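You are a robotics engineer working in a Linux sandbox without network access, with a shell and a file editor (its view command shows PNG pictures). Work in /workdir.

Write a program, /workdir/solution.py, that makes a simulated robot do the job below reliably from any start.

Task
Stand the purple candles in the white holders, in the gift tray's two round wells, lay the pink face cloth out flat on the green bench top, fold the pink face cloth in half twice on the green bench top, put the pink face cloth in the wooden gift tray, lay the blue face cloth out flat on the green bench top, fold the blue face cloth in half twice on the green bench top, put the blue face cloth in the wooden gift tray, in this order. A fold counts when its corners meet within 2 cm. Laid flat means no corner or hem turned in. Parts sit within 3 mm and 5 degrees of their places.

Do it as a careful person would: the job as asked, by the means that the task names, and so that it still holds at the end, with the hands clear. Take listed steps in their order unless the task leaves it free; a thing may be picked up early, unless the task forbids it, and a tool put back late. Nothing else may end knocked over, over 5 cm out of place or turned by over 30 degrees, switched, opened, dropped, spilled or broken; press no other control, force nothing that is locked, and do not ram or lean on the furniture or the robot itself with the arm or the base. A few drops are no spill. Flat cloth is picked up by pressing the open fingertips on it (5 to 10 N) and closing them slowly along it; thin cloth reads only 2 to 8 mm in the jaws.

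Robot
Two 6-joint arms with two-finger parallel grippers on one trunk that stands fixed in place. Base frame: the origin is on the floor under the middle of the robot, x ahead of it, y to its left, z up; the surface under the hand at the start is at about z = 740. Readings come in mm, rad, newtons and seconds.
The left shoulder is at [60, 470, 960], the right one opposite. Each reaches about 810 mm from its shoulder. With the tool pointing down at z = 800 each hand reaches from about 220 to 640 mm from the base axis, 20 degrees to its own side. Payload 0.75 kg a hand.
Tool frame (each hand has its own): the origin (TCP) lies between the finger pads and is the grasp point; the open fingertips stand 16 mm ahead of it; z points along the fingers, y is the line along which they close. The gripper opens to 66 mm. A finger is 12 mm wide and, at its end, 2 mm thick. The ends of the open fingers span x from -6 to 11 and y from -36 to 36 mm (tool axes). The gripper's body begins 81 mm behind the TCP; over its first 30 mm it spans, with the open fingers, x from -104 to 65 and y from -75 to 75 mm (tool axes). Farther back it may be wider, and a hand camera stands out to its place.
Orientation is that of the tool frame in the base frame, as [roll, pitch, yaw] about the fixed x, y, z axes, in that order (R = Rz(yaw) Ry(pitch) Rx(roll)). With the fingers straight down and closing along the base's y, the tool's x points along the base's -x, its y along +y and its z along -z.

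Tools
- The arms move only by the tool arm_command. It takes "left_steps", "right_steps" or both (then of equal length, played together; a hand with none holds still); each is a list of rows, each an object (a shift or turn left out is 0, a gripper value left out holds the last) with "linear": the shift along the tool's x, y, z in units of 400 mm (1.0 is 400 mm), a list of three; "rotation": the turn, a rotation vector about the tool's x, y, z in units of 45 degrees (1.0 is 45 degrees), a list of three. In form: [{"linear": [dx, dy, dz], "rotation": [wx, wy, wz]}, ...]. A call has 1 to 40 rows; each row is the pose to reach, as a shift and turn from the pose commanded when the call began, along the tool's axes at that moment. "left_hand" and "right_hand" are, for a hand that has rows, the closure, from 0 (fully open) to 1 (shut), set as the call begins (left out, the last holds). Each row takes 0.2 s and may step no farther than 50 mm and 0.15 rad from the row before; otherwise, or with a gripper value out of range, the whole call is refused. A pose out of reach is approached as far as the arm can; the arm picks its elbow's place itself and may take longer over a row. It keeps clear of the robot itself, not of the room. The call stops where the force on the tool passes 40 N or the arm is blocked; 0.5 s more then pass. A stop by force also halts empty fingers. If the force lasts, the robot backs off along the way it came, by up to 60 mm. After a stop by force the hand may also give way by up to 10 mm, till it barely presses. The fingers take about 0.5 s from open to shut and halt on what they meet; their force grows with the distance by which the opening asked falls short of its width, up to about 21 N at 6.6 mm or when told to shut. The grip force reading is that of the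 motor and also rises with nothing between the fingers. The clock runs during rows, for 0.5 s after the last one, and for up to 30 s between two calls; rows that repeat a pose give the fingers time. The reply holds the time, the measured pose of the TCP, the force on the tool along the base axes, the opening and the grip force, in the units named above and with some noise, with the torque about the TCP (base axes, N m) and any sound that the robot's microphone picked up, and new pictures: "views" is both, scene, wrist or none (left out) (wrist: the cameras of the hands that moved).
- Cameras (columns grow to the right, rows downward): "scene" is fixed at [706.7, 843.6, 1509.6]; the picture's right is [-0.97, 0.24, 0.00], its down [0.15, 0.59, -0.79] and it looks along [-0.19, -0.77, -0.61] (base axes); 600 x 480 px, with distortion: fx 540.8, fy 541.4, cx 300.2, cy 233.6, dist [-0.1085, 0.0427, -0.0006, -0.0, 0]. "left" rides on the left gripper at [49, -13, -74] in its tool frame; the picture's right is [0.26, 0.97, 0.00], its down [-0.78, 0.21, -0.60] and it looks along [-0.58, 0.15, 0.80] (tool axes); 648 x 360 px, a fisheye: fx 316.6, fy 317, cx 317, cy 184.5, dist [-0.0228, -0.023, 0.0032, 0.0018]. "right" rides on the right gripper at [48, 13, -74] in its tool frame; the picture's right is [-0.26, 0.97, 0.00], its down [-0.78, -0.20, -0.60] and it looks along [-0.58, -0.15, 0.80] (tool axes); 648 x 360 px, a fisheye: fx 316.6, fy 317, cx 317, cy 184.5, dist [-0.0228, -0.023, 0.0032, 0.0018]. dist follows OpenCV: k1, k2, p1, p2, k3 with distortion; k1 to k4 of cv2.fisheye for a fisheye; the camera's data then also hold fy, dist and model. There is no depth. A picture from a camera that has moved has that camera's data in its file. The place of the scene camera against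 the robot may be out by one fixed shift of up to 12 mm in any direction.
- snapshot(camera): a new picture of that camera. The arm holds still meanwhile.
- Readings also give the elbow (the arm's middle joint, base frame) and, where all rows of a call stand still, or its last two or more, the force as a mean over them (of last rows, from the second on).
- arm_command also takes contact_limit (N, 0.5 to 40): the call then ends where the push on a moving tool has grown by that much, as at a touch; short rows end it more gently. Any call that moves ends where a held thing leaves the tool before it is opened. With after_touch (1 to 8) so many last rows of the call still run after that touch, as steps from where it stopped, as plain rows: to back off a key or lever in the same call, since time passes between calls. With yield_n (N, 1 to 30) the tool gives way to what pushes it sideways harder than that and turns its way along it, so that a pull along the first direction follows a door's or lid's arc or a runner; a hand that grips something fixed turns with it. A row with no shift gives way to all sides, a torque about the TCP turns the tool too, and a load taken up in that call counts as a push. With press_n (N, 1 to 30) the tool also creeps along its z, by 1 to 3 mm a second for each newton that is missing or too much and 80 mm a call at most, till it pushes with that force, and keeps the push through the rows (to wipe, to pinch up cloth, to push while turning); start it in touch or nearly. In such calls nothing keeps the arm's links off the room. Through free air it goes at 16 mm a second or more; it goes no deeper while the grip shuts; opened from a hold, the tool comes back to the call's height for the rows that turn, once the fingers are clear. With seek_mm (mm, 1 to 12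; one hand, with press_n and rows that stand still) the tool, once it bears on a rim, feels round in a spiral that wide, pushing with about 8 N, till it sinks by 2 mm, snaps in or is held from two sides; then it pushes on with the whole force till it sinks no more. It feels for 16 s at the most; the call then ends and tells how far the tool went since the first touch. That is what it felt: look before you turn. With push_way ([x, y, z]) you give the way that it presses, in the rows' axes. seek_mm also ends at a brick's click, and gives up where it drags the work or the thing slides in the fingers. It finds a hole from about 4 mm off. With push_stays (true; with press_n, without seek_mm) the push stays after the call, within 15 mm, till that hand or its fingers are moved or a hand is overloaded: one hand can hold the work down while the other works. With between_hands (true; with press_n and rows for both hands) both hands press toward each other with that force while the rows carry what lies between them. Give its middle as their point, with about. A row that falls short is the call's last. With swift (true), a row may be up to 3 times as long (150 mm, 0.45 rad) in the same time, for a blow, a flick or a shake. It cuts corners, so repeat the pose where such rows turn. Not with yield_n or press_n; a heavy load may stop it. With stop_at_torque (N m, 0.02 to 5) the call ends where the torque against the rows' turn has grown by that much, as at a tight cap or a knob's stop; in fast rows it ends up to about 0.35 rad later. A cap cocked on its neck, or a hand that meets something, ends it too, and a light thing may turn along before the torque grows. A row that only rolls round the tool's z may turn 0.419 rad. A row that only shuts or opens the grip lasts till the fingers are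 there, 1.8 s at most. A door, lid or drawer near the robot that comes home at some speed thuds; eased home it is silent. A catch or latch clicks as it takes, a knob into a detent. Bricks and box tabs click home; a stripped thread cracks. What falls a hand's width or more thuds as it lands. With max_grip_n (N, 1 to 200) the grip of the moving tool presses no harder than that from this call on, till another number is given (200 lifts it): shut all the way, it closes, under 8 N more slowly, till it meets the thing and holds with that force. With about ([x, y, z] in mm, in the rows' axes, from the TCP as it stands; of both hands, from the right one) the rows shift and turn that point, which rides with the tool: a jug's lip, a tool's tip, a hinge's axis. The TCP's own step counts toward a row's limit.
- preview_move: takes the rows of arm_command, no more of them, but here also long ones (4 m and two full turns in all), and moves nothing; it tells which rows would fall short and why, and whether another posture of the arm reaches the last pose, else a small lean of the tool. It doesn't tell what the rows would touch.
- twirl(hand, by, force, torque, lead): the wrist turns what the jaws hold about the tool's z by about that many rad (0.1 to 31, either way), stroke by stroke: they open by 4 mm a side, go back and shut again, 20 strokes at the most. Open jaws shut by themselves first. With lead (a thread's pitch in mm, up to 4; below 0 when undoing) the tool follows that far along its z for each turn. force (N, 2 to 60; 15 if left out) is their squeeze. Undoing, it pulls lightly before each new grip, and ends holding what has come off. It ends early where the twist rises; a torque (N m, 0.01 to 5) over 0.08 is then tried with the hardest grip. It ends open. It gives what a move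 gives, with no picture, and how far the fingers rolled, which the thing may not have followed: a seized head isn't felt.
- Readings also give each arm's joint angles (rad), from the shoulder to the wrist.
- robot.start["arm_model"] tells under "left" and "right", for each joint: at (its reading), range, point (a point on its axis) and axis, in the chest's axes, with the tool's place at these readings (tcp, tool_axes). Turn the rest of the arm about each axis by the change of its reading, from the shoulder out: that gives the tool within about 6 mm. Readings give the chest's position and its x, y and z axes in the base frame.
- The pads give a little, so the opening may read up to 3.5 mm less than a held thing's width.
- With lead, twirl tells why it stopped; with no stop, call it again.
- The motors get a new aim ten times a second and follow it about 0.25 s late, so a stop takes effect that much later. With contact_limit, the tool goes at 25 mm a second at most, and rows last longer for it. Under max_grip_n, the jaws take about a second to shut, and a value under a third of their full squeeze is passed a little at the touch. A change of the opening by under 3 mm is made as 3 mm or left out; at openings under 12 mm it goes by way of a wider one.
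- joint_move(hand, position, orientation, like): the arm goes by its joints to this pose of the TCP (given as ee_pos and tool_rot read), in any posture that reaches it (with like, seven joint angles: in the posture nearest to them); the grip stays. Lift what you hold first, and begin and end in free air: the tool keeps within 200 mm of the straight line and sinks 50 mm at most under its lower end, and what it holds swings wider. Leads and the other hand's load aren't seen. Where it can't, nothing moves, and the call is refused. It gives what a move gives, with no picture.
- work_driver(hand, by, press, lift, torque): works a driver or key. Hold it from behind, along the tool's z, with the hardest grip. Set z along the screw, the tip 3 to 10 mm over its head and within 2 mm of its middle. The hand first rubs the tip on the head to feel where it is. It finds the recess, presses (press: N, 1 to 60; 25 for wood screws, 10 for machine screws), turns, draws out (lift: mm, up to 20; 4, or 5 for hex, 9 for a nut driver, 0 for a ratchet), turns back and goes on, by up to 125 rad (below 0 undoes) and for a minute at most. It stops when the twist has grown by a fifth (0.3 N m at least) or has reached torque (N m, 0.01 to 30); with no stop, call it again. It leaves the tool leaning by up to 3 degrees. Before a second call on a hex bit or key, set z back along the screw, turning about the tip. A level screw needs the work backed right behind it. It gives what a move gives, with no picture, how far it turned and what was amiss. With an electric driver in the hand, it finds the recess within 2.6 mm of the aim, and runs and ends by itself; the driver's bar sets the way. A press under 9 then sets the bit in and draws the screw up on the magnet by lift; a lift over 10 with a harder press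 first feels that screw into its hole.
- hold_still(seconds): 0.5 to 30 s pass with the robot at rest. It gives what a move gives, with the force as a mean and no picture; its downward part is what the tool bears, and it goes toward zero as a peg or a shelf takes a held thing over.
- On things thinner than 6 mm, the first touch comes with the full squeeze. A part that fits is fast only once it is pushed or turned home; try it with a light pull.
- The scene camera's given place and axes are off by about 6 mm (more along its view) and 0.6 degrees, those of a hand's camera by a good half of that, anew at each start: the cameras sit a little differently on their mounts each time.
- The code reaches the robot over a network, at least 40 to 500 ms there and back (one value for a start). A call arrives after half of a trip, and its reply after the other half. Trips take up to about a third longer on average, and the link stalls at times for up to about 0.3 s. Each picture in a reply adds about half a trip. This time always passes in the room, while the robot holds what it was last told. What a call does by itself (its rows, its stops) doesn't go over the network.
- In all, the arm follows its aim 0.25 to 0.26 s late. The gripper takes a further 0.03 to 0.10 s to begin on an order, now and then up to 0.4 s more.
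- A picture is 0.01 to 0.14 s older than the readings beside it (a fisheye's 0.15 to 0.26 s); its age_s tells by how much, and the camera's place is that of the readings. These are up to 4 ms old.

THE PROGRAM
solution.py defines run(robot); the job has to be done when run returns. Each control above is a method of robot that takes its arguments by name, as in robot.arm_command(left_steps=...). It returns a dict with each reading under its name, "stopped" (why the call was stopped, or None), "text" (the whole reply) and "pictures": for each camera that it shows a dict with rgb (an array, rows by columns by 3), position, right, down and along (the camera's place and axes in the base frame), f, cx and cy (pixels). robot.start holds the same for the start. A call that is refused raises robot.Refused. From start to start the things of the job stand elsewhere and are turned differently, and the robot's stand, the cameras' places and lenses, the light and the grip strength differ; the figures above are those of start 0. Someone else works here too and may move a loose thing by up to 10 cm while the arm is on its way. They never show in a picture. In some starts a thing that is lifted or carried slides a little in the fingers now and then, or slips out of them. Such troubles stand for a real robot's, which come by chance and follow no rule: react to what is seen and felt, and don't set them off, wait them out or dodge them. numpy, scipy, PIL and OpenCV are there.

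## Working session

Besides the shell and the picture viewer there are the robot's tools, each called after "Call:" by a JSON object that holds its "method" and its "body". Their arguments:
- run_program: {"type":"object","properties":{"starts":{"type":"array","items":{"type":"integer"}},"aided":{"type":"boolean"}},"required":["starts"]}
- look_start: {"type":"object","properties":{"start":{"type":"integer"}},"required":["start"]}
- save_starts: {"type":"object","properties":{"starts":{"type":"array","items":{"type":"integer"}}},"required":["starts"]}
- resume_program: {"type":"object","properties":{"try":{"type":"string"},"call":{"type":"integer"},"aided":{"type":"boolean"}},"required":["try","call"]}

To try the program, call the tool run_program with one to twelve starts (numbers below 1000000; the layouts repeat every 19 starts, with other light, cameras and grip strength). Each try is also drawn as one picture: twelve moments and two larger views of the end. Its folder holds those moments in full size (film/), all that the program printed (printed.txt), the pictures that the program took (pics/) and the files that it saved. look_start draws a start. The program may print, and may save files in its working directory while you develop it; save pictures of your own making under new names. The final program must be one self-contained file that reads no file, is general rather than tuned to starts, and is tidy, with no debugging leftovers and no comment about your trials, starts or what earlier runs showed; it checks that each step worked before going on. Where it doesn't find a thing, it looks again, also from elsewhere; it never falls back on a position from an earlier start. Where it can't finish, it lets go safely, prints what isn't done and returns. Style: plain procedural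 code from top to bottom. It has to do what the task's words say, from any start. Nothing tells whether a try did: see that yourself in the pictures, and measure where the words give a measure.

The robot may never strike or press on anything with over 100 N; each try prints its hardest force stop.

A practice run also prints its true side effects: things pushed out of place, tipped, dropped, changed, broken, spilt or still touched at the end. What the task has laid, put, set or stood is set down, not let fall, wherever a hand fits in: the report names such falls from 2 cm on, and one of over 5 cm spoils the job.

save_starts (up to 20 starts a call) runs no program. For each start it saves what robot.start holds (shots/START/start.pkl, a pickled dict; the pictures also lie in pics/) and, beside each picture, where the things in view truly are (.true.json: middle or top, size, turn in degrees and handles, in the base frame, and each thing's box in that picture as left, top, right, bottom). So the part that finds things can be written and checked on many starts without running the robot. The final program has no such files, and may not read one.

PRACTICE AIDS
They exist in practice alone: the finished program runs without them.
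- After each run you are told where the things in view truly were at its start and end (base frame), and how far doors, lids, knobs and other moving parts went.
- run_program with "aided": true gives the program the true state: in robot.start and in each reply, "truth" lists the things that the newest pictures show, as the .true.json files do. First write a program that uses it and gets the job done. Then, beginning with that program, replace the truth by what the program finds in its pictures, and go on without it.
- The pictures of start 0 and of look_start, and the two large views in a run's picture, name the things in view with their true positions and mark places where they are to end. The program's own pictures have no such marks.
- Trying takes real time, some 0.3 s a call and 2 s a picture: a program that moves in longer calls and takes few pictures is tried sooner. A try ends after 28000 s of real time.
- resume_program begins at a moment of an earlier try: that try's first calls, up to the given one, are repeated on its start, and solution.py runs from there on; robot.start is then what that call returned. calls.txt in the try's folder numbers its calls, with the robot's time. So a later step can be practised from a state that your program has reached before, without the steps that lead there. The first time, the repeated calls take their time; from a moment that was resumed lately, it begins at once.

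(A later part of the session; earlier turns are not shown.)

```bash
cd /workdir; cat src/p2_vision.py
```

```text
# ---------------------------------------------------------------- pictures

def picture(camera, reply=None):
    """A camera's picture (from the reply, else a new one) with its calibrated place and its colour maps."""
    if reply is None or camera not in (reply.get('pictures') or {}):
        reply = rig['robot'].snapshot(camera=camera)
    pic = dict(reply['pictures'][camera], camera=camera)
    pic['axes'] = np.array([pic['right'], pic['down'], pic['along']], float)
    pic['position'] = np.array(pic['position'], float)
    if camera == 'scene':
        pic['position'] += rig['scene_shift']
    else:
        arm = rig[camera]
        change = arm['axes'] @ arm['read_axes'].T
        pic['position'] = arm['pose'][:3] + change @ (pic['position'] - arm['read_at']) + arm['axes'] @ arm['mount']
        pic['axes'] = pic['axes'] @ change.T
    pic['log'] = np.log(cv2.GaussianBlur(np.asarray(pic['rgb'], np.float32), (0, 0), 0.8) + 8.0)
    red, blue = pic['log'][..., 0] - pic['log'][..., 1], pic['log'][..., 2] - pic['log'][..., 1]
    pic['hue'], pic['chroma'] = np.degrees(np.arctan2(blue, red)), np.hypot(red, blue)
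    pic['greenness'] = -(red + blue) / 2
    dark = ((pic['log'].max(axis=2) < np.log(46.0)) & ((blue < 0.15) | (pic['chroma'] < 0.25))).astype(np.uint8)
    pic['dark'] = cv2.morphologyEx(dark, cv2.MORPH_OPEN, np.ones((7, 7), np.uint8)) > 0
    return pic


def colour(pic, name):
    low, high, chroma = HUES[name]
    in_hue = (pic['hue'] - low) % 360 < high - low
    return (in_hue & (pic['chroma'] > chroma) & (pic['log'].max(axis=2) > np.log(36.0))).astype(np.float32)


def project(pic, points):
    x, y, z = np.moveaxis((points - pic['position']) @ pic['axes'].T, -1, 0)
    k = pic['dist']
    if pic['model'] == 'fisheye':
        radius = np.hypot(x, y) + 1e-9
        angle = np.arctan2(radius, z)
        scale = angle * np.polyval([k[3], k[2], k[1], k[0], 1.0], np.minimum(angle, 1.3) ** 2) / radius
        u, v = x * scale, y * scale
    else:
        x, y = x / np.maximum(z, 1.0), y / np.maximum(z, 1.0)
        square = x * x + y * y
        scale = np.polyval([k[4], k[1], k[0], 1.0], square)
        u = x * scale + 2 * k[2] * x * y + k[3] * (square + 2 * x * x)
        v = y * scale + 2 * k[3] * x * y + k[2] * (square + 2 * y * y)
    return np.stack([pic['cx'] + pic['f'] * u, pic['cy'] + pic['fy'] * v], axis=-1)


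def sample(image, pixels, outside=0.0):
    pixels = pixels.astype(np.float32)
    return cv2.remap(np.asarray(image, np.float32), pixels[..., 0], pixels[..., 1], cv2.INTER_LINEAR,
                     borderValue=outside)


def grid(low, high, step):
    """Points of a plan of the bench: the first index runs along x, the second along y."""
    return np.stack(np.meshgrid(np.arange(low[0], high[0], step), np.arange(low[1], high[1], step), indexing='ij'), -1)


def at_height(xy, height):
    xy = np.asarray(xy, float)
    return np.concatenate([xy, np.full(xy.shape[:-1] + (1,), TABLE + height)], axis=-1)


def plan_view(pic, image, points, height, outside=0.0):
    return sample(image, project(pic, at_height(points, height)), outside)


def biggest_patch(mask):
    count, labels, stats, _ = cv2.connectedComponentsWithStats(mask.astype(np.uint8))
    return labels == 1 + np.argmax(stats[1:, cv2.CC_STAT_AREA]) if count > 1 else np.zeros(mask.shape, bool)


# ---------------------------------------------------------------- fitting models to edges

def line_edges(start, end, count):
    points = np.linspace(start, end, 2 * count + 1)[1::2]
    return np.stack([points, points + unit(np.subtract(end, start))], axis=1)


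def circle_edges(middle, radius, count, arc=(0.0, 2 * np.pi)):
    angles = np.linspace(*arc, count, endpoint=False)[:, None] + [0.0, 0.03]
    return np.add(middle, radius * np.stack([np.cos(angles), np.sin(angles), 0 * angles], axis=-1))


def displaced(points, motion, pivot):
    return pivot + (points - pivot) @ turn(motion[:3]).T + motion[3:]


def fit_edges(pic, edges, pivot, spread, widths, motion=np.zeros(6), hidden=None):
    """The rigid motion (turn about pivot, shift) that lays a model's edges on the picture's, and how many then fit."""
    blind = cv2.dilate((pic['dark'] if hidden is None else pic['dark'] | hidden).astype(np.uint8), np.ones((7, 7)))
    index = np.arange(len(edges))
    for width in widths:
        pixels = project(pic, displaced(edges, motion, pivot))
        normals = unit(pixels[:, 1] - pixels[:, 0])[:, ::-1] * [-1.0, 1.0]
        offsets = np.arange(-width - 1.0, width + 1.1, 0.5)
        across = pixels[:, :1] + normals[:, None] * offsets[:, None]
        profile, offsets = np.exp(sample(pic['log'], across)), offsets[2:-2]
        profile /= profile.mean(axis=(1, 2), keepdims=True)
        unseen = sample(blind, across, 1.0)[:, 2:-2] > 0
        contrast = length(profile[:, 4:] - profile[:, :-4]) * ~unseen
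        best = np.clip((contrast * np.exp(-0.5 * (offsets / width) ** 2)).argmax(axis=1), 1, len(offsets) - 2)
        before, peak, after = (contrast[index, best + k] for k in (-1, 0, 1))
        found = (peak > 0.1) & (peak >= np.maximum(before, after)) & ~unseen[:, len(offsets) // 2]
        offset = offsets[best] + 0.25 * (before - after) / np.minimum(before - 2 * peak + after, -1e-6)
        targets, normals = (pixels[:, 0] + normals * offset[:, None])[found], normals[found]

        def misses(trial):
            gaps = ((project(pic, displaced(edges[found, 0], trial, pivot)) - targets) * normals).sum(axis=1)
            return np.r_[np.sign(gaps) * np.sqrt(2 * np.log1p((gaps / 0.7) ** 2)) * 0.5, trial / spread]

        result = least_squares(misses, motion, x_scale=spread, max_nfev=20)
        motion = result.x
    return motion, int((np.abs(result.fun[:-6]) < 0.6).sum())


# ---------------------------------------------------------------- the tray, the bench and the hands' calibration

def from_tray(points):
    """Tray frame to base frame."""
    x, y, yaw = world['tray']
    return np.asarray(points, float) @ turn(UP * yaw).T + [x, y, TABLE]


def to_tray(points):
    x, y, yaw = world['tray']
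    return (np.asarray(points, float) - [x, y, TABLE]) @ turn(UP * yaw)


def tray_outline(pic):
    """Samples of the tray's outline as this camera sees it, and the outward directions there (tray frame)."""
    eye = to_tray(pic['position'])
    edges, outward = [], []
    for axis, sign in itertools.product((0, 1), (-1, 1)):
        out = np.eye(3)[axis] * sign
        along = np.eye(3)[1 - axis] * TRAY_HALF[1 - axis]
        top = BLOCK_HEIGHT if (axis, sign) == (0, -1) else TRAY_HEIGHT
        middle = out * TRAY_HALF[axis] + UP * (0.0 if eye @ out > TRAY_HALF[axis] else top)
        edges.append(line_edges(middle - along, middle + along, 30 if axis else 18))
        outward += [out] * len(edges[-1])
    return np.concatenate(edges), np.array(outward)


def tray_edges(pic):
    (x, y), wall, top, block = TRAY_HALF, TRAY_WALL, TRAY_HEIGHT, BLOCK_HEIGHT
    edges = [tray_outline(pic)[0], line_edges([x - wall, wall - y, top], [x - wall, y - wall, top], 12),
             line_edges([BLOCK_END, wall - y, block], [BLOCK_END, y - wall, block], 14)]
    for sign in (-1, 1):
        edges.append(line_edges([-x, sign * (y - wall), top], [x - wall, sign * (y - wall), top], 30))
        if sign * to_tray(pic['position'])[1] > y:
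            edges.append(line_edges([-x, sign * y, top], [x, sign * y, top], 30))
    for well, filled in zip(WELLS, world['filled']):
        if not filled:
            edges.append(circle_edges(np.r_[well, block], WELL_RADIUS, 36))
    return from_tray(np.concatenate(edges))


def align_tray(pic, pivot, spread, hidden=None):
    """The motion of the tray's model that fits the picture: first by its colour against the bench, then by edges."""
    outline, outward = tray_outline(pic)
    woodness = (colour(pic, 'wood') - colour(pic, 'green')) * (1.0 if hidden is None else ~hidden)
    random = np.random.default_rng(0)
    motion, scatter, fits = np.zeros(6), spread * 1.3, []
    for margin in (20.0, 16.0, 12.0, 9.0, 7.0, 5.0, 4.0, 3.0, 3.0, 2.0, 2.0, 2.0):
        probes = from_tray(np.array([outline[:, 0] - outward * margin, outline[:, 0] + outward * margin]))
        trials = motion + random.normal(size=(400, 6)) * scatter
        pixels = project(pic, pivot + np.einsum('tij,spj->tspi', turn(trials[:, :3]), probes - pivot) + trials[:, None, None, 3:])
        smooth = cv2.GaussianBlur(woodness, (0, 0), 0.4 * margin)
        scores = (sample(smooth, pixels[:, 0]) - sample(smooth, pixels[:, 1])).sum(axis=1)
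        best = trials[np.argsort(0.5 * ((trials / spread) ** 2).sum(axis=1) - scores)[:25]]
        motion, scatter = best.mean(axis=0), 0.4 * scatter + 0.6 * best.std(axis=0)
    for start in [motion, np.zeros(6), *best[:3]]:
        fits.append(fit_edges(pic, tray_edges(pic), pivot, spread, (5, 3, 2, 2), start, hidden))
    return max(fits, key=lambda fit: fit[1])


def find_bench(pic):
    """Find the green top in a scene picture; False if it doesn't show."""
    points = grid((100.0, -900.0), (1200.0, 900.0), 3.0)
    green = (plan_view(pic, colour(pic, 'green'), points, 0.0) > 0.5).astype(np.uint8)
    green = biggest_patch(cv2.morphologyEx(green, cv2.MORPH_OPEN, np.ones((3, 3))))
    if green.sum() < 15000:
        return False
    world['bench'] = np.percentile(points[green], [0.1, 99.9], axis=0)
    return True


def find_tray(pic):
    """Find the tray in a scene picture; False if it doesn't show."""
    points = grid(world['bench'][0] - 10.0, world['bench'][1] + 10.0, 3.0)
    wood = biggest_patch(plan_view(pic, colour(pic, 'wood'), points, TRAY_HEIGHT / 2) > 0.5)
    if wood.sum() < 2000:
        return False
    middle, sides, angle = cv2.minAreaRect(points[wood].astype(np.float32))
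    yaw = np.radians(angle) + (np.pi / 2 if sides[1] > sides[0] else 0.0)
    known, fits = world.get('tray'), []
    for end in (0.0, np.pi):
        if known is None or np.cos(yaw + end - known[2]) > 0.0:
            world['tray'] = np.r_[middle, wrap(yaw + end)]
            motion, count = align_tray(pic, at_height(middle, 0.0), np.array([0.004, 0.004, 0.03, 8.0, 8.0, 6.0]))
            fits.append((count, world['tray'] + motion[[3, 4, 2]], motion[5]))
    count, found, world['tray_rise'] = max(fits, key=lambda fit: fit[0])
    world['tray'] = found if count > 70 else known
    dbg('tray', [f[0] for f in fits], found, np.degrees(found[2]), world['tray_rise'])
    return count > 70


def on_bench(xy, margin):
    low, high = world['bench']
    return np.all((xy > low + margin) & (xy < high - margin), axis=-1)


def calibrate_mount(hand, pic):
    """Correct the camera's place on the hand by where the tips of the open fingers show."""
    arm, step = rig[hand], 0.25
    outline = grid((-10.0, -8.0), (16.1, 12.1), step)
    x, y = outline[..., 0], outline[..., 1]
    finger = ((y > 0) & (x < 8.0 - 0.33 * y) & (y > -0.45 * (2.0 + x))).astype(np.float32)
    tips = []
    for sign in (-1, 1):
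        window = (grid((-18.0, -16.0), (24.1, 20.1), step) + [0.0, OPEN / 2]) * [1, sign]
        points = np.concatenate([window, np.full(window.shape[:2] + (1,), FINGERTIP[2])], axis=-1)
        seen = sample(pic['log'].max(axis=2) < np.log(62.0), project(pic, arm['pose'][:3] + points @ arm['axes'].T))
        _, quality, _, (column, row) = cv2.minMaxLoc(cv2.matchTemplate(seen, finger, cv2.TM_CCOEFF_NORMED))
        if quality < 0.8:
            return False
        tips.append([row * step - 8.0, sign * (OPEN / 2 + column * step - 8.0), FINGERTIP[2]])
    eye = arm['axes'].T @ (pic['position'] - arm['pose'][:3])
    scale = OPEN / (tips[1][1] - tips[0][1])
    arm['mount'] = arm['mount'] + UP * FINGERTIP[2] - (np.mean(tips, axis=0) - eye) * scale - eye
    return True


def correct_hand(hand, motion):
    """Take a motion of the tray's model about the TCP as an error of the hand's pose."""
    arm = rig[hand]
    arm['tilt'] = arm['tilt'] - arm_plane(hand, arm['read_at'], arm['read_axes']).T @ motion[:3]
    arm['shift'] = arm['shift'] - turn(-motion[:3]) @ motion[3:]
    update_pose(hand)


# ---------------------------------------------------------------- holders and candles

def ring_mean(image, inner, outer, step):
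    reach = int(np.ceil(outer / step))
    radius = length(grid((-reach, -reach), (reach + 1, reach + 1), 1.0)) * step
    kernel = ((radius >= inner) & (radius <= outer)).astype(np.float32)
    return cv2.filter2D(image, -1, kernel / kernel.sum())


def part_scores(pic, kind, points, step, foot=0.0):
    """For each point of a plan, how much the picture looks like an upright part standing there (0 to 1)."""
    radius, height = PARTS[kind]['radius'], PARTS[kind]['height']
    if kind == 'candle':
        top, middle, low = (plan_view(pic, colour(pic, 'purple'), points, foot + height * k) for k in (1.0, 0.65, 0.3))
        body = np.minimum.reduce([ring_mean(view, 0.0, radius - 2.0, step) for view in (top, middle, low)])
        return body - 0.4 * ring_mean(top, radius + 1.0, radius + 6.0, step)
    grey = ((pic['greenness'] < 0.12) & (pic['chroma'] < 0.33) & ~pic['dark']).astype(np.float32)
    grey, light = (plan_view(pic, image, points, foot + height) for image in (grey, pic['log'].min(axis=2)))
    rim = ring_mean(light, HOLDER_BORE + 0.5, radius - 0.5, step)
    contrast = np.minimum(rim - ring_mean(light, 13.0, HOLDER_BORE - 2.0, step),
                          rim - ring_mean(light, radius + 2.0, radius + 7.0, step))
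    return ring_mean(grey, 0.0, radius, step) * np.tanh(np.maximum(contrast, 0.0) / 0.3)


def find_parts(pic, kind, low, high, step=2.0):
    """Places of up to two upright parts that stand on the bench within a rectangle, the clearest first."""
    points = grid(np.subtract(low, 35.0), np.add(high, 35.0), step)
    in_tray = np.all(np.abs(to_tray(at_height(points, 0.0))[..., :2]) < TRAY_HALF + 8.0, axis=-1)
    inside = np.all((points >= low) & (points <= high), axis=-1) & on_bench(points, -15.0) & ~in_tray
    scores, places = part_scores(pic, kind, points, step) * inside, []
    while len(places) < 2 and scores.max() > 0.4:
        places.append(points.reshape(-1, 2)[scores.argmax()])
        dbg('quiet', kind, places[-1], scores.max())
        scores = scores * (length(points - places[-1]) > 36.0)
    return places


def part_edges(kind, top, axis, eye):
    """The edges of a part, seen from eye, whose top face has its middle at top."""
    radius, height = PARTS[kind]['radius'], PARTS[kind]['height']
    frame = turn(np.cross(UP, axis))
    view = frame.T @ (eye - top)
    facing, half = bearing(view), np.arccos(min(1.0, radius / length(view[:2])))
    if kind == 'holder':
        edges = [circle_edges(-0.5 * UP, radius - 0.2, 48), circle_edges(-0.7 * UP, HOLDER_BORE, 48)]
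    else:
        edges = [circle_edges(0.0 * UP, radius - 1.4, 24, (facing - 1.1, facing + 1.1)),
                 circle_edges(-1.2 * UP, radius, 40, (facing + 1.5, facing + 2 * np.pi - 1.5))]
    if half > 0.5:
        edges.append(circle_edges((2.5 - height) * UP, radius - 0.5, 16, (facing - 0.8 * half, facing + 0.8 * half)))
        for sign in (-1, 1):
            side = np.r_[radius * heading(facing + sign * half), 0.0]
            edges.append(line_edges(side - 8.0 * UP, side + (6.0 - height) * UP, 8))
    return top + np.concatenate(edges) @ frame.T


def fit_part(pic, kind, top, axis, spread):
    """Refine the middle of a part's top face and its axis; also gives how many edge points fit."""
    for widths in ((10, 6, 4), (3, 2, 2)):
        motion, count = fit_edges(pic, part_edges(kind, top, axis, pic['position']), top, spread, widths)
        top, axis = top + motion[3:], turn(motion[:3]) @ axis
    return top, axis, count
```

```bash
cd /workdir; cat src/p3_parts.py
```

```text
# ---------------------------------------------------------------- getting to know the bench

def look_at_tray(hand, pose):
    """Calibrate a hand and its camera on the tray, seen from a pose; False if the tray doesn't fit the picture."""
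    reply = go(hand, raised(hand, 130.0), pose, grip=OPEN, rest=2, views='wrist')
    calibrate_mount(hand, picture(hand, reply))
    motion, count = align_tray(picture(hand, reply), rig[hand]['pose'][:3], np.array([0.06, 0.06, 0.08, 12.0, 12.0, 5.0]))
    dbg('look_at_tray', hand, count, np.degrees(motion[:3]), motion[3:], rig[hand]['mount'])
    if count < 80:
        return False
    correct_hand(hand, motion)
    return True


def tray_viewpoint(hand, attempt):
    if hand == 'right':
        tip = from_tray([-TRAY_HALF[0] + 10.0 * attempt, 0.0, 160.0 + 35.0 * attempt])
        return pose_at(hand, tip, world['tray'][2])
    outward = heading(arm_bearing(hand, world['tray']))
    poses = (pose_at(hand, at_height(world['tray'][:2] - back * outward, 190.0 + 35.0 * attempt),
                     bearing(outward), 0.45 * outward) for back in range(260, 900, 20))
    return next(pose for pose in poses if in_reach(hand, pose))


def survey():
    """Find the bench and the tray, and bring both hands and the scene camera into one frame."""
    world['filled'] = [None, None]
    for attempt in itertools.count():
        pic = picture('scene', park(views='scene'))
        if find_bench(pic) and find_tray(pic):
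            break
        if attempt == 2:
            raise GiveUp('the green bench or the tray is not in view')
    rig['scene_shift'][2] -= world['tray_rise']
    for hand in ('left', 'right'):
        if not any(look_at_tray(hand, tray_viewpoint(hand, attempt)) for attempt in range(3)):
            raise GiveUp('the %s camera does not find the tray' % hand)
        if hand == 'left':
            park([hand])
    low_view = pose_at('right', from_tray([WELLS[0, 0], 0.0, 75.0]), world['tray'][2])
    sight_on_tray('right', go('right', low_view, speed=120.0, rest=2, views='wrist'), [])
    common = np.r_[(rig['left']['shift'] + rig['right']['shift'])[:2] / 2, 0.0]
    rig['scene_shift'] -= common
    world['tray'] -= common
    world['bench'] -= common[:2]
    for hand in HANDS:
        rig[hand]['shift'] -= common
        update_pose(hand)


# ---------------------------------------------------------------- holders and candles

def look_for_parts():
    """The loose holders and candles, and everything on the bench that a hand or a carried part must clear."""
    pic = picture('scene', park(views='scene'))
    find_tray(pic)
    world['parts'] = [(kind, place) for kind in PARTS for place in find_parts(pic, kind, *world['bench'])]
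    points = grid(*world['bench'], 10.0)
    cloth = np.maximum(colour(pic, 'pink'), colour(pic, 'blue'))
    heaps = np.minimum(plan_view(pic, cloth, points, 5.0), plan_view(pic, cloth, points, 25.0)) > 0.5
    world['heaps'] = points[heaps & on_bench(points, 25.0)]
    dbg('parts', [(k, p) for k, p in world['parts']])


def obstacles(apart_from):
    """Rows of x, y, radius and height for what stands on the bench, but for the part at the given place."""
    rows = [[*place, PARTS[kind]['radius'], PARTS[kind]['height'] + 7.0]
            for kind, place in world['parts'] if length(place - apart_from) > 30.0]
    rows += [[*place, 7.0, 50.0] for place in world['heaps']]
    rows += [[*place[:2], 2.0, TRAY_HEIGHT] for place in from_tray(at_height(
        grid(-TRAY_HALF, TRAY_HALF + 1.0, 20.0).reshape(-1, 2), 0.0))]
    rows += [[*from_tray(np.r_[well, 0.0])[:2], WELL_RADIUS, 56.0 if filled == 'holder' else 80.0]
             for well, filled in zip(WELLS, world['filled']) if filled]
    return np.array(rows)


def best_grasp(hand, place, others):
    """The yaw and the forward lean that reach a place with the most room for the fingers, and their cost."""
    best = (np.inf, 0.0, 0.0)
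    for swing in np.arange(-1.6, 1.61, 0.2):
        yaw = arm_bearing(hand, place) + swing
        fingers = place + np.outer([-42.0, 42.0], heading(yaw + np.pi / 2))
        room = (length(fingers[:, None] - others[:, :2]) - others[:, 2]).min()
        for lean in np.arange(0.0, 0.95 if abs(swing) < 0.9 else 0.01, 0.05):
            if all(in_reach(hand, pose_at(hand, at_height(place, h), yaw, lean * heading(yaw))) for h in (25.0, 110.0)):
                cost = 0.05 * abs(swing) + (0.5 + lean if lean else 0.0) + max(0.0, 25.0 - room) / 25.0
                best = min(best, (cost, yaw, lean))
                break
    return best


def holds(hand, kind):
    return abs(rig[hand]['width'] + 0.5 - 2 * PARTS[kind]['radius']) < 3.5


def see_held_part(hand, kind, pic, axis_spread):
    """Measure where the part sits in the fingers (tool frame)."""
    arm = rig[hand]
    spread = np.array([axis_spread, axis_spread, 1e-3, 3.0, 3.0, 3.0])
    top, axis, count = fit_part(pic, kind, arm['pose'][:3] + arm['axes'] @ arm['top'], arm['axes'] @ arm['axis'], spread)
    if count > 28:
        arm['top'], arm['axis'] = arm['axes'].T @ (top - arm['pose'][:3]), arm['axes'].T @ axis
    dbg('held', kind, count, arm['top'], np.degrees(arm['axis'][:2]), 'top', top, np.degrees(axis[:2]))


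def pick_part(hand, kind, place, yaw, lean):
    """Close in on a part by the hand's camera, grip it near its top and lift it; False if it isn't held."""
    arm, part = rig[hand], PARTS[kind]

    def over(height):
        return pose_at(hand, at_height(place, height), yaw, lean * heading(yaw))

    go(hand, raised(hand, 115.0), over(115.0), grip=OPEN)
    for search in (45.0, 20.0, 20.0):
        pic = picture(hand, go(hand, over(92.0), speed=120.0, rest=2, views='wrist'))
        seen = find_parts(pic, kind, place - search, place + search, 1.0)
        if not seen:
            return False
        top, _, count = fit_part(pic, kind, at_height(seen[0], part['height']), UP, np.array([0.01, 0.01, 1e-3, 4, 4, 3]))
        dbg('pick', hand, kind, 'expected', place, 'seen', seen[0], top, count)
        place = top[:2]
        if length(place - tip_of(arm['pose'])[:2]) < 10.0:
            break
    height = top[2] - TABLE
    if not in_reach(hand, shifted(over(height), UP * -30.0)) and length(arm['pose'][:2] - over(height)[:2]) > 15.0:
        return False
    go(hand, over(height + 14.0), speed=100.0)
    go(hand, over(height - part['grip']), speed=80.0)
    if length(tip_of(arm['pose']) - at_height(place, height - part['grip'])) > 2.5:
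        go(hand, over(height - part['grip']))
    stay([hand], 3, grip=0.0)
    if not holds(hand, kind):
        stay([hand], 2, grip=OPEN)
        return False
    arm['top'] = arm['axes'].T @ (top - arm['pose'][:3]) * [1, 0, 1]
    arm['axis'] = unit(arm['axes'].T @ UP * [1, 0, 1])
    reply = go(hand, shifted(arm['pose'], UP * 22.0), speed=120.0, rest=1, views='wrist')
    if holds(hand, kind):
        see_held_part(hand, kind, picture(hand, reply), 0.02)
    return holds(hand, kind)


def pose_for_foot(hand, kind, foot, yaw):
    """The pose that has the held part upright with the middle of its foot at a point."""
    arm = rig[hand]
    pose = pose_at(hand, foot, yaw)
    axis = tool_axes(pose) @ arm['axis']
    pose[4:] = unit(axis[:2]) * np.arccos(min(1.0, axis[2]))
    pose[:3] = foot - tool_axes(pose) @ (arm['top'] - PARTS[kind]['height'] * arm['axis'])
    return pose


def foot_of(hand, kind):
    arm = rig[hand]
    return arm['pose'][:3] + arm['axes'] @ (arm['top'] - PARTS[kind]['height'] * arm['axis'])


def carry_part(hand, kind, goal, yaw):
    """Carry the held part over what lies in its way to a point."""
    start = foot_of(hand, kind)
    others = obstacles(start[:2])
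    gaps = length(np.linspace(start[:2], goal[:2], 30)[:, None] - others[:, :2]).min(axis=0) - others[:, 2]
    height = max(others[gaps < 55.0, 3].max(initial=0.0) + 16.0, 25.0, goal[2] - TABLE)
    go(hand, pose_for_foot(hand, kind, at_height(start[:2], height), rig[hand]['pose'][3]), speed=120.0)
    if holds(hand, kind):
        go(hand, pose_for_foot(hand, kind, at_height(goal[:2], height), yaw), speed=160.0)
    return holds(hand, kind)


def let_go_of_part(hand):
    stay([hand], 2, grip=OPEN)
    return go(hand, shifted(rig[hand]['pose'], UP * 55.0), speed=150.0, rest=2, views='wrist')


def set_part_down(hand, kind, place, yaw):
    if carry_part(hand, kind, at_height(place, 25.0), yaw):
        go(hand, pose_for_foot(hand, kind, at_height(place, 10.0), yaw), speed=100.0)
        go(hand, pose_for_foot(hand, kind, at_height(place, -9.0), yaw), speed=20.0, contact_limit=7.0)
        let_go_of_part(hand)


def free_place(hand, origin, lean):
    """A place with room around it that this hand reaches at its lean, and the right hand upright."""
    others, best = obstacles(origin), (-np.inf, None)
    for place in grid(*world['bench'], 15.0).reshape(-1, 2):
        yaw = arm_bearing(hand, place)
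        if (on_bench(place, 55.0) and in_reach('right', pose_at('right', at_height(place, 160.0), 0.0))
                and in_reach(hand, pose_at(hand, at_height(place, 130.0), yaw, lean * heading(yaw)))):
            room = (length(place - others[:, :2]) - others[:, 2]).min()
            best = max(best, (min(room, 75.0) - 0.02 * length(place - origin), place), key=lambda entry: entry[0])
    return best[1] if best[0] > 32.0 else None


def covered_by(pic, cylinders):
    """The pixels covered by upright cylinders, each given by its foot, radius and height."""
    mask = np.zeros(pic['dark'].shape, np.uint8)
    for foot, radius, height in cylinders:
        rings = np.concatenate([circle_edges(foot + UP * z, radius, 24)[:, 0] for z in (0.0, height)])
        cv2.fillConvexPoly(mask, cv2.convexHull(project(pic, rings).astype(np.int32)), 1)
    return mask > 0


def sight_on_tray(hand, reply, cylinders):
    """Correct the hand's pose by the tray in its picture; False if the tray isn't where it was."""
    pic, spread = picture(hand, reply), np.array([0.01, 0.01, 0.015, 5.0, 5.0, 2.5])
    cylinders = cylinders + [(from_tray(np.r_[well, BLOCK_HEIGHT]), WELL_RADIUS, 30.0 if filled == 'holder' else 50.0)
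                             for well, filled in zip(WELLS, world['filled']) if filled]
    motion, count = align_tray(pic, rig[hand]['pose'][:3], spread, covered_by(pic, cylinders))
    dbg('quiet sight', count, np.degrees(motion[:3]), motion[3:])
    found = count >= 30 and length(motion[3:]) < 14.0
    if found:
        correct_hand(hand, motion)
    return found


def sight_on_mouth(hand, kind, reply, mouth):
    """Measure the held part and the rim that it has to pass in one picture; None if the rim doesn't show."""
    see_held_part(hand, kind, picture(hand, reply), 0.015)
    held = [(foot_of(hand, kind), PARTS[kind]['radius'], PARTS[kind]['height'])]
    sight_on_tray(hand, reply, held)
    pic, held = picture(hand, reply), [(foot_of(hand, kind), PARTS[kind]['radius'] - 0.5, PARTS[kind]['height'])]
    radii = [WELL_RADIUS] if kind == 'holder' else [HOLDER_BORE, PARTS['holder']['radius'] - 0.2]
    edges = np.concatenate([circle_edges(mouth, radius, 140 // len(radii)) for radius in radii])
    fits = [fit_edges(pic, edges, mouth, np.array([1e-3, 1e-3, 1e-3, 2.0, 2.0, 1e-3]), widths, hidden=covered_by(pic, held))
            for widths in ((3, 2, 2), (9, 5, 3, 2))]
    motion, count = max(fits, key=lambda fit: fit[1])
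    dbg('mouth', [f[1] for f in fits], motion[3:], 'foot', foot_of(hand, kind) - mouth - motion[3:])
    return mouth + motion[3:] if count >= 14 else None


def seat_part(hand, kind, well):
    """Lower the held part into a well, or into the holder in it, till it is just over the floor there."""
    floor = TRAY_FLOOR if kind == 'holder' else TRAY_FLOOR + HOLDER_FLOOR
    rim = BLOCK_HEIGHT if kind == 'holder' else TRAY_FLOOR + PARTS['holder']['height']
    depth = min(rim - floor, PARTS[kind]['height'] - PARTS[kind]['grip'] - 2.0)
    mouth, yaw = from_tray(np.r_[well, rim]), world['tray'][2]

    def lower_to(gap, **options):
        return go(hand, pose_for_foot(hand, kind, mouth + UP * gap, yaw), **options)

    if not carry_part(hand, kind, mouth + UP * 22.0, yaw):
        return False
    for _ in range(4):
        sighted = False
        for gap in (16.0, 9.0):
            reply = lower_to(gap, speed=80.0, rest=2, views='wrist')
            if not holds(hand, kind):
                return False
            seen = sight_on_mouth(hand, kind, reply, mouth)
            if seen is not None:
                mouth, sighted = seen, True
        if not sighted:
            return False
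        for _ in range(4):
            lower_to(3.5)
            dbg('foot', foot_of(hand, kind) - mouth)
            if length((foot_of(hand, kind) - mouth)[:2]) < 1.1:
                break
        reply = lower_to(-7.0, speed=25.0, rest=1, contact_limit=6.0, views='wrist')
        see_held_part(hand, kind, picture(hand, reply), 0.04)
        dbg('in', foot_of(hand, kind) - mouth)
        if foot_of(hand, kind)[2] < mouth[2] - 3.5:
            lower_to(2.0 - depth, speed=50.0)
            dbg('down', foot_of(hand, kind) - mouth)
            if foot_of(hand, kind)[2] < mouth[2] + 9.0 - depth:
                return True
        go(hand, shifted(rig[hand]['pose'], UP * (mouth[2] + 22.0 - foot_of(hand, kind)[2])), speed=120.0)
    return False


def shows_seated(hand, kind, well, reply):
    """Whether the hand's picture shows the part upright at its full depth."""
    foot = from_tray(np.r_[well, TRAY_FLOOR if kind == 'holder' else TRAY_FLOOR + HOLDER_FLOOR])
    radius, height = PARTS[kind]['radius'], PARTS[kind]['height']
    sight_on_tray(hand, reply, [(foot + UP * 19.0, WELL_RADIUS, height - 19.0)])
    pic, top = picture(hand, reply), foot + UP * height
    if kind == 'candle':
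        rim = PARTS['holder']['height'] - HOLDER_FLOOR
        expected = covered_by(pic, [(foot + UP * rim, radius, height - rim)]) & ~pic['dark']
        seen = (colour(pic, 'purple') > 0) & covered_by(pic, [(foot + UP * rim, 1.6 * radius, height - 15.0)])
        dbg('seated', kind, (expected & seen).sum() / max(1, (expected | seen).sum()))
        return (expected & seen).sum() > 0.55 * (expected | seen).sum()
    motion, count = fit_edges(pic, part_edges(kind, top, UP, pic['position'])[:-32], top,
                              np.array([0.05, 0.05, 1e-3, 3.0, 3.0, 3.0]), (10, 6, 3, 2))
    dbg('seated', kind, count, np.degrees(motion[:3]), motion[3:])
    return count > 18 and length(motion[3:5]) < 7.0 and abs(motion[5]) < 9.0


def leave_seated(hand, kind, well):
    """Let go of the part; whether it is then seen in its place, from near or from higher up."""
    if shows_seated(hand, kind, well, let_go_of_part(hand)):
        return True
    return shows_seated(hand, kind, well, go(hand, shifted(rig[hand]['pose'], [-15.0, 0.0, 35.0]), rest=2, views='wrist'))


def stand_part(kind, index):
    """Bring a holder into a well, or a candle into the holder there."""
    for _ in range(8):
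        look_for_parts()
        places = [place for name, place in world['parts'] if name == kind]
        if not places:
            continue
        grasps = [(best_grasp(hand, place, obstacles(place)), hand, place) for hand in HANDS for place in places]
        (_, yaw, lean), hand, place = min(grasps, key=lambda entry: entry[0][0] + 0.5 * (entry[1] == 'left')
                                          + 1e-4 * length(entry[2] - world['tray'][:2]))
        direct = hand == 'right' and lean == 0.0
        if not direct:
            lean = max(lean, 0.25)
            stop = free_place(hand, place, lean)
        dbg('stand', kind, index, hand, place, yaw, lean)
        if not pick_part(hand, kind, place, yaw, lean):
            continue
        place = foot_of(hand, kind)[:2]
        if not direct:
            set_part_down(hand, kind, stop, arm_bearing(hand, stop))
        elif seat_part(hand, kind, WELLS[index]):
            if leave_seated(hand, kind, WELLS[index]):
                world['filled'][index] = kind
                return
        elif holds(hand, kind):
            set_part_down(hand, kind, place, yaw)
    raise GiveUp('a %s could not be stood in its place' % kind)


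def stand_candles():
    far_first = np.argsort([from_tray(np.r_[well, 0.0])[1] for well in WELLS])
    for kind in ('holder', 'candle'):
        for index in far_first:
            stand_part(kind, index)
```

```bash
cd /workdir; cat src/p4_seecloth.py
```

```text
# ---------------------------------------------------------------- seeing cloth

def cloth_plan(pic, name, points, foot=0.0):
    """For points of a plan: +1 under the cloth, -1 beside it and 0 where the picture doesn't tell."""
    other = (pic['greenness'] > 0.08) | (pic['log'].max(axis=2) > np.log(50.0))
    signs = np.where(colour(pic, name) > 0, 1.0, -1.0 * other)
    plan = np.minimum(plan_view(pic, signs, points, foot), plan_view(pic, signs, points, foot + LAYER))
    low, high = world['bench']
    known = np.all((points > low - [60.0, -4.0]) & (points < high + [0.0, -4.0 if name == 'blue' else 60.0]), axis=-1)
    if pic['camera'] in HANDS:
        rays = (at_height(points, foot) - pic['position']) @ rig[pic['camera']]['axes']
        known &= rays[..., 0] > -0.42 * rays[..., 2]   # farther on, the fingers are in the way
    return (plan * known).astype(np.float32)


def cloth_outline(pic, name, foot=0.0):
    """The cloth's outline on the bench, counterclockwise in steps of 2 mm; None if it doesn't show."""
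    low = world['bench'][0] - 60.0
    plan = cloth_plan(pic, name, grid(low, world['bench'][1] + 60.0, 1.5), foot)
    patch = biggest_patch(cv2.GaussianBlur(plan, (0, 0), 1.0) > 0.1)
    if patch.sum() < 1500:
        return None
    contours, _ = cv2.findContours(patch.astype(np.uint8), cv2.RETR_EXTERNAL, cv2.CHAIN_APPROX_NONE)
    points = low + 1.5 * max(contours, key=len)[:, 0, ::-1]
    points = sum(np.roll(points, k, axis=0) for k in (-1, 0, 1)) / 3
    way = np.r_[0.0, np.cumsum(length(np.diff(points, axis=0)))]
    return np.stack([np.interp(np.arange(0.0, way[-1], 2.0), way, values) for values in points.T], axis=1)


def area(outline):
    return cv2.contourArea(outline.astype(np.float32))


def side_of(direction, way):
    """An edge's direction and the direction into the cloth, for an edge that runs with (1) or against (-1) the outline."""
    return unit(direction), turned(unit(direction), way * np.pi / 2)


def outline_corners(outline):
    """The outline's corners, each with its two sides and with how much it looks like a corner of the cloth (0 to 1)."""
    def chords(near, far):
        return [np.roll(outline, -way * far, axis=0) - np.roll(outline, -way * near, axis=0) for way in (1, -1)]

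    def bends(near, far):
        after, before = chords(near, far)
        return wrap(bearing(after.T) - bearing(-before.T))

    bend, sharp, true_bend = bends(0, 10), bends(1, 6), bends(3, 16)
    corners = []
    for index in np.flatnonzero((bend == maximum_filter1d(bend, 21, mode='wrap')) & (bend > 0.55)):
        sides = [side_of(chord[index], way) for chord, way in zip(chords(3, 16), (1, -1))]
        rightness = np.interp(true_bend[index], [0.7, 1.15, 1.45, 1.8, 2.4], [0.05, 0.4, 1.0, 1.0, 0.6])
        sharpness = np.clip(sharp[index] / max(true_bend[index], 0.7) / 0.85, 0.3, 1.0)
        place = outline[index] - 3.0 * unit(sides[0][0] + sides[1][0])
        corners.append({'index': index, 'place': place, 'sides': sides, 'inset': 17.0, 'merit': rightness * sharpness})
    return corners


def straight_run(outline, index, way):
    """The points of the outline from one of them on, as far as they keep close to a straight line."""
    points = outline[(index + way * np.arange(min(150, len(outline) // 2))) % len(outline)] - outline[index]
    count = 2
    while count < len(points) and np.abs(points[:count] @ turned(unit(points[count]), np.pi / 2)).max() < 9.0:
        count += 1
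    return outline[index] + points[:count]


def rectangle(outline, forward=(1.0, 0.0)):
    """The outline as a rectangle: its middle, its axis nearest to forward, its sides along and across that, and its misfit."""
    angle = np.radians(cv2.minAreaRect(outline.astype(np.float32))[2])
    axis = max((heading(angle + k * np.pi / 2) for k in range(4)), key=lambda direction: direction @ forward)
    axes = np.array([axis, turned(axis, np.pi / 2)])
    local = outline @ axes.T
    low, high = np.percentile(local, [8, 92], axis=0)
    beyond = np.maximum(low - local, local - high).max(axis=1)
    gaps = [length(local - corner).min() for corner in itertools.product(*zip(low, high))]
    return {'middle': (low + high) / 2 @ axes, 'axes': axes, 'sides': high - low,
            'misfit': max(np.abs(beyond).max(), max(gaps))}


def corner_of(shape, far, left, inset):
    """A rectangle's corner (far and left are 1 or -1), held across the side that runs to the left or the right."""
    forward, sideways = -far * shape['axes'][0], -left * shape['axes'][1]
    place = shape['middle'] + shape['sides'] / 2 * [far, left] @ shape['axes']
    return {'place': place, 'sides': [(sideways, forward), (forward, sideways)], 'inset': inset}


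def edge_hold(place, side):
    return {'place': place, 'sides': [side, (-side[0], side[1])], 'inset': 0.0}


def other_side(hold):
    return {**hold, 'sides': hold['sides'][::-1]}


def sight_hold(pic, name, hold, search, swing=0.45):
    """Put a corner or a point of an edge where the picture shows it; False if there is none near."""
    is_corner, arm = hold['inset'] > 0.0, 28 if pic['camera'] in HANDS else 50
    offsets = grid([-search - arm] * 2, [search + arm + 1] * 2, 1.0)
    plan = cloth_plan(pic, name, hold['place'] + offsets)
    known, window, total = (plan != 0).astype(np.float32), grid((-arm, -arm), (arm + 1, arm + 1), 1.0), 0.0
    for along, inward in hold['sides']:
        responses = []
        for angle in np.linspace(-swing, swing, 9):
            u, v = window @ turned(along, angle), window @ turned(inward, angle)
            kernel = ((u > 0) & (u < arm) & (np.abs(v) < 5.0)) * np.clip(v, -1.0, 1.0)
            in_view = np.maximum(cv2.filter2D(known, -1, np.abs(kernel)), 0.6 * np.abs(kernel).sum())
            responses.append(cv2.filter2D(plan, -1, kernel) / in_view - 0.1 * abs(angle))
        total = total + np.max(responses, axis=0) / 2
    astray = length(offsets) > search if is_corner else np.abs(offsets @ hold['sides'][0][0]) > 1.0
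    scores = (total - 0.15 * (length(offsets) / search) ** 2 - 9.0 * astray).ravel()
    best = scores.argmax()
    dbg('quiet sight', pic['camera'], hold['place'], offsets.reshape(-1, 2)[best], float(total.ravel()[best]))
    if total.ravel()[best] < 0.5:
        return False
    hold['place'] = hold['place'] + offsets.reshape(-1, 2)[best]
    return True
```

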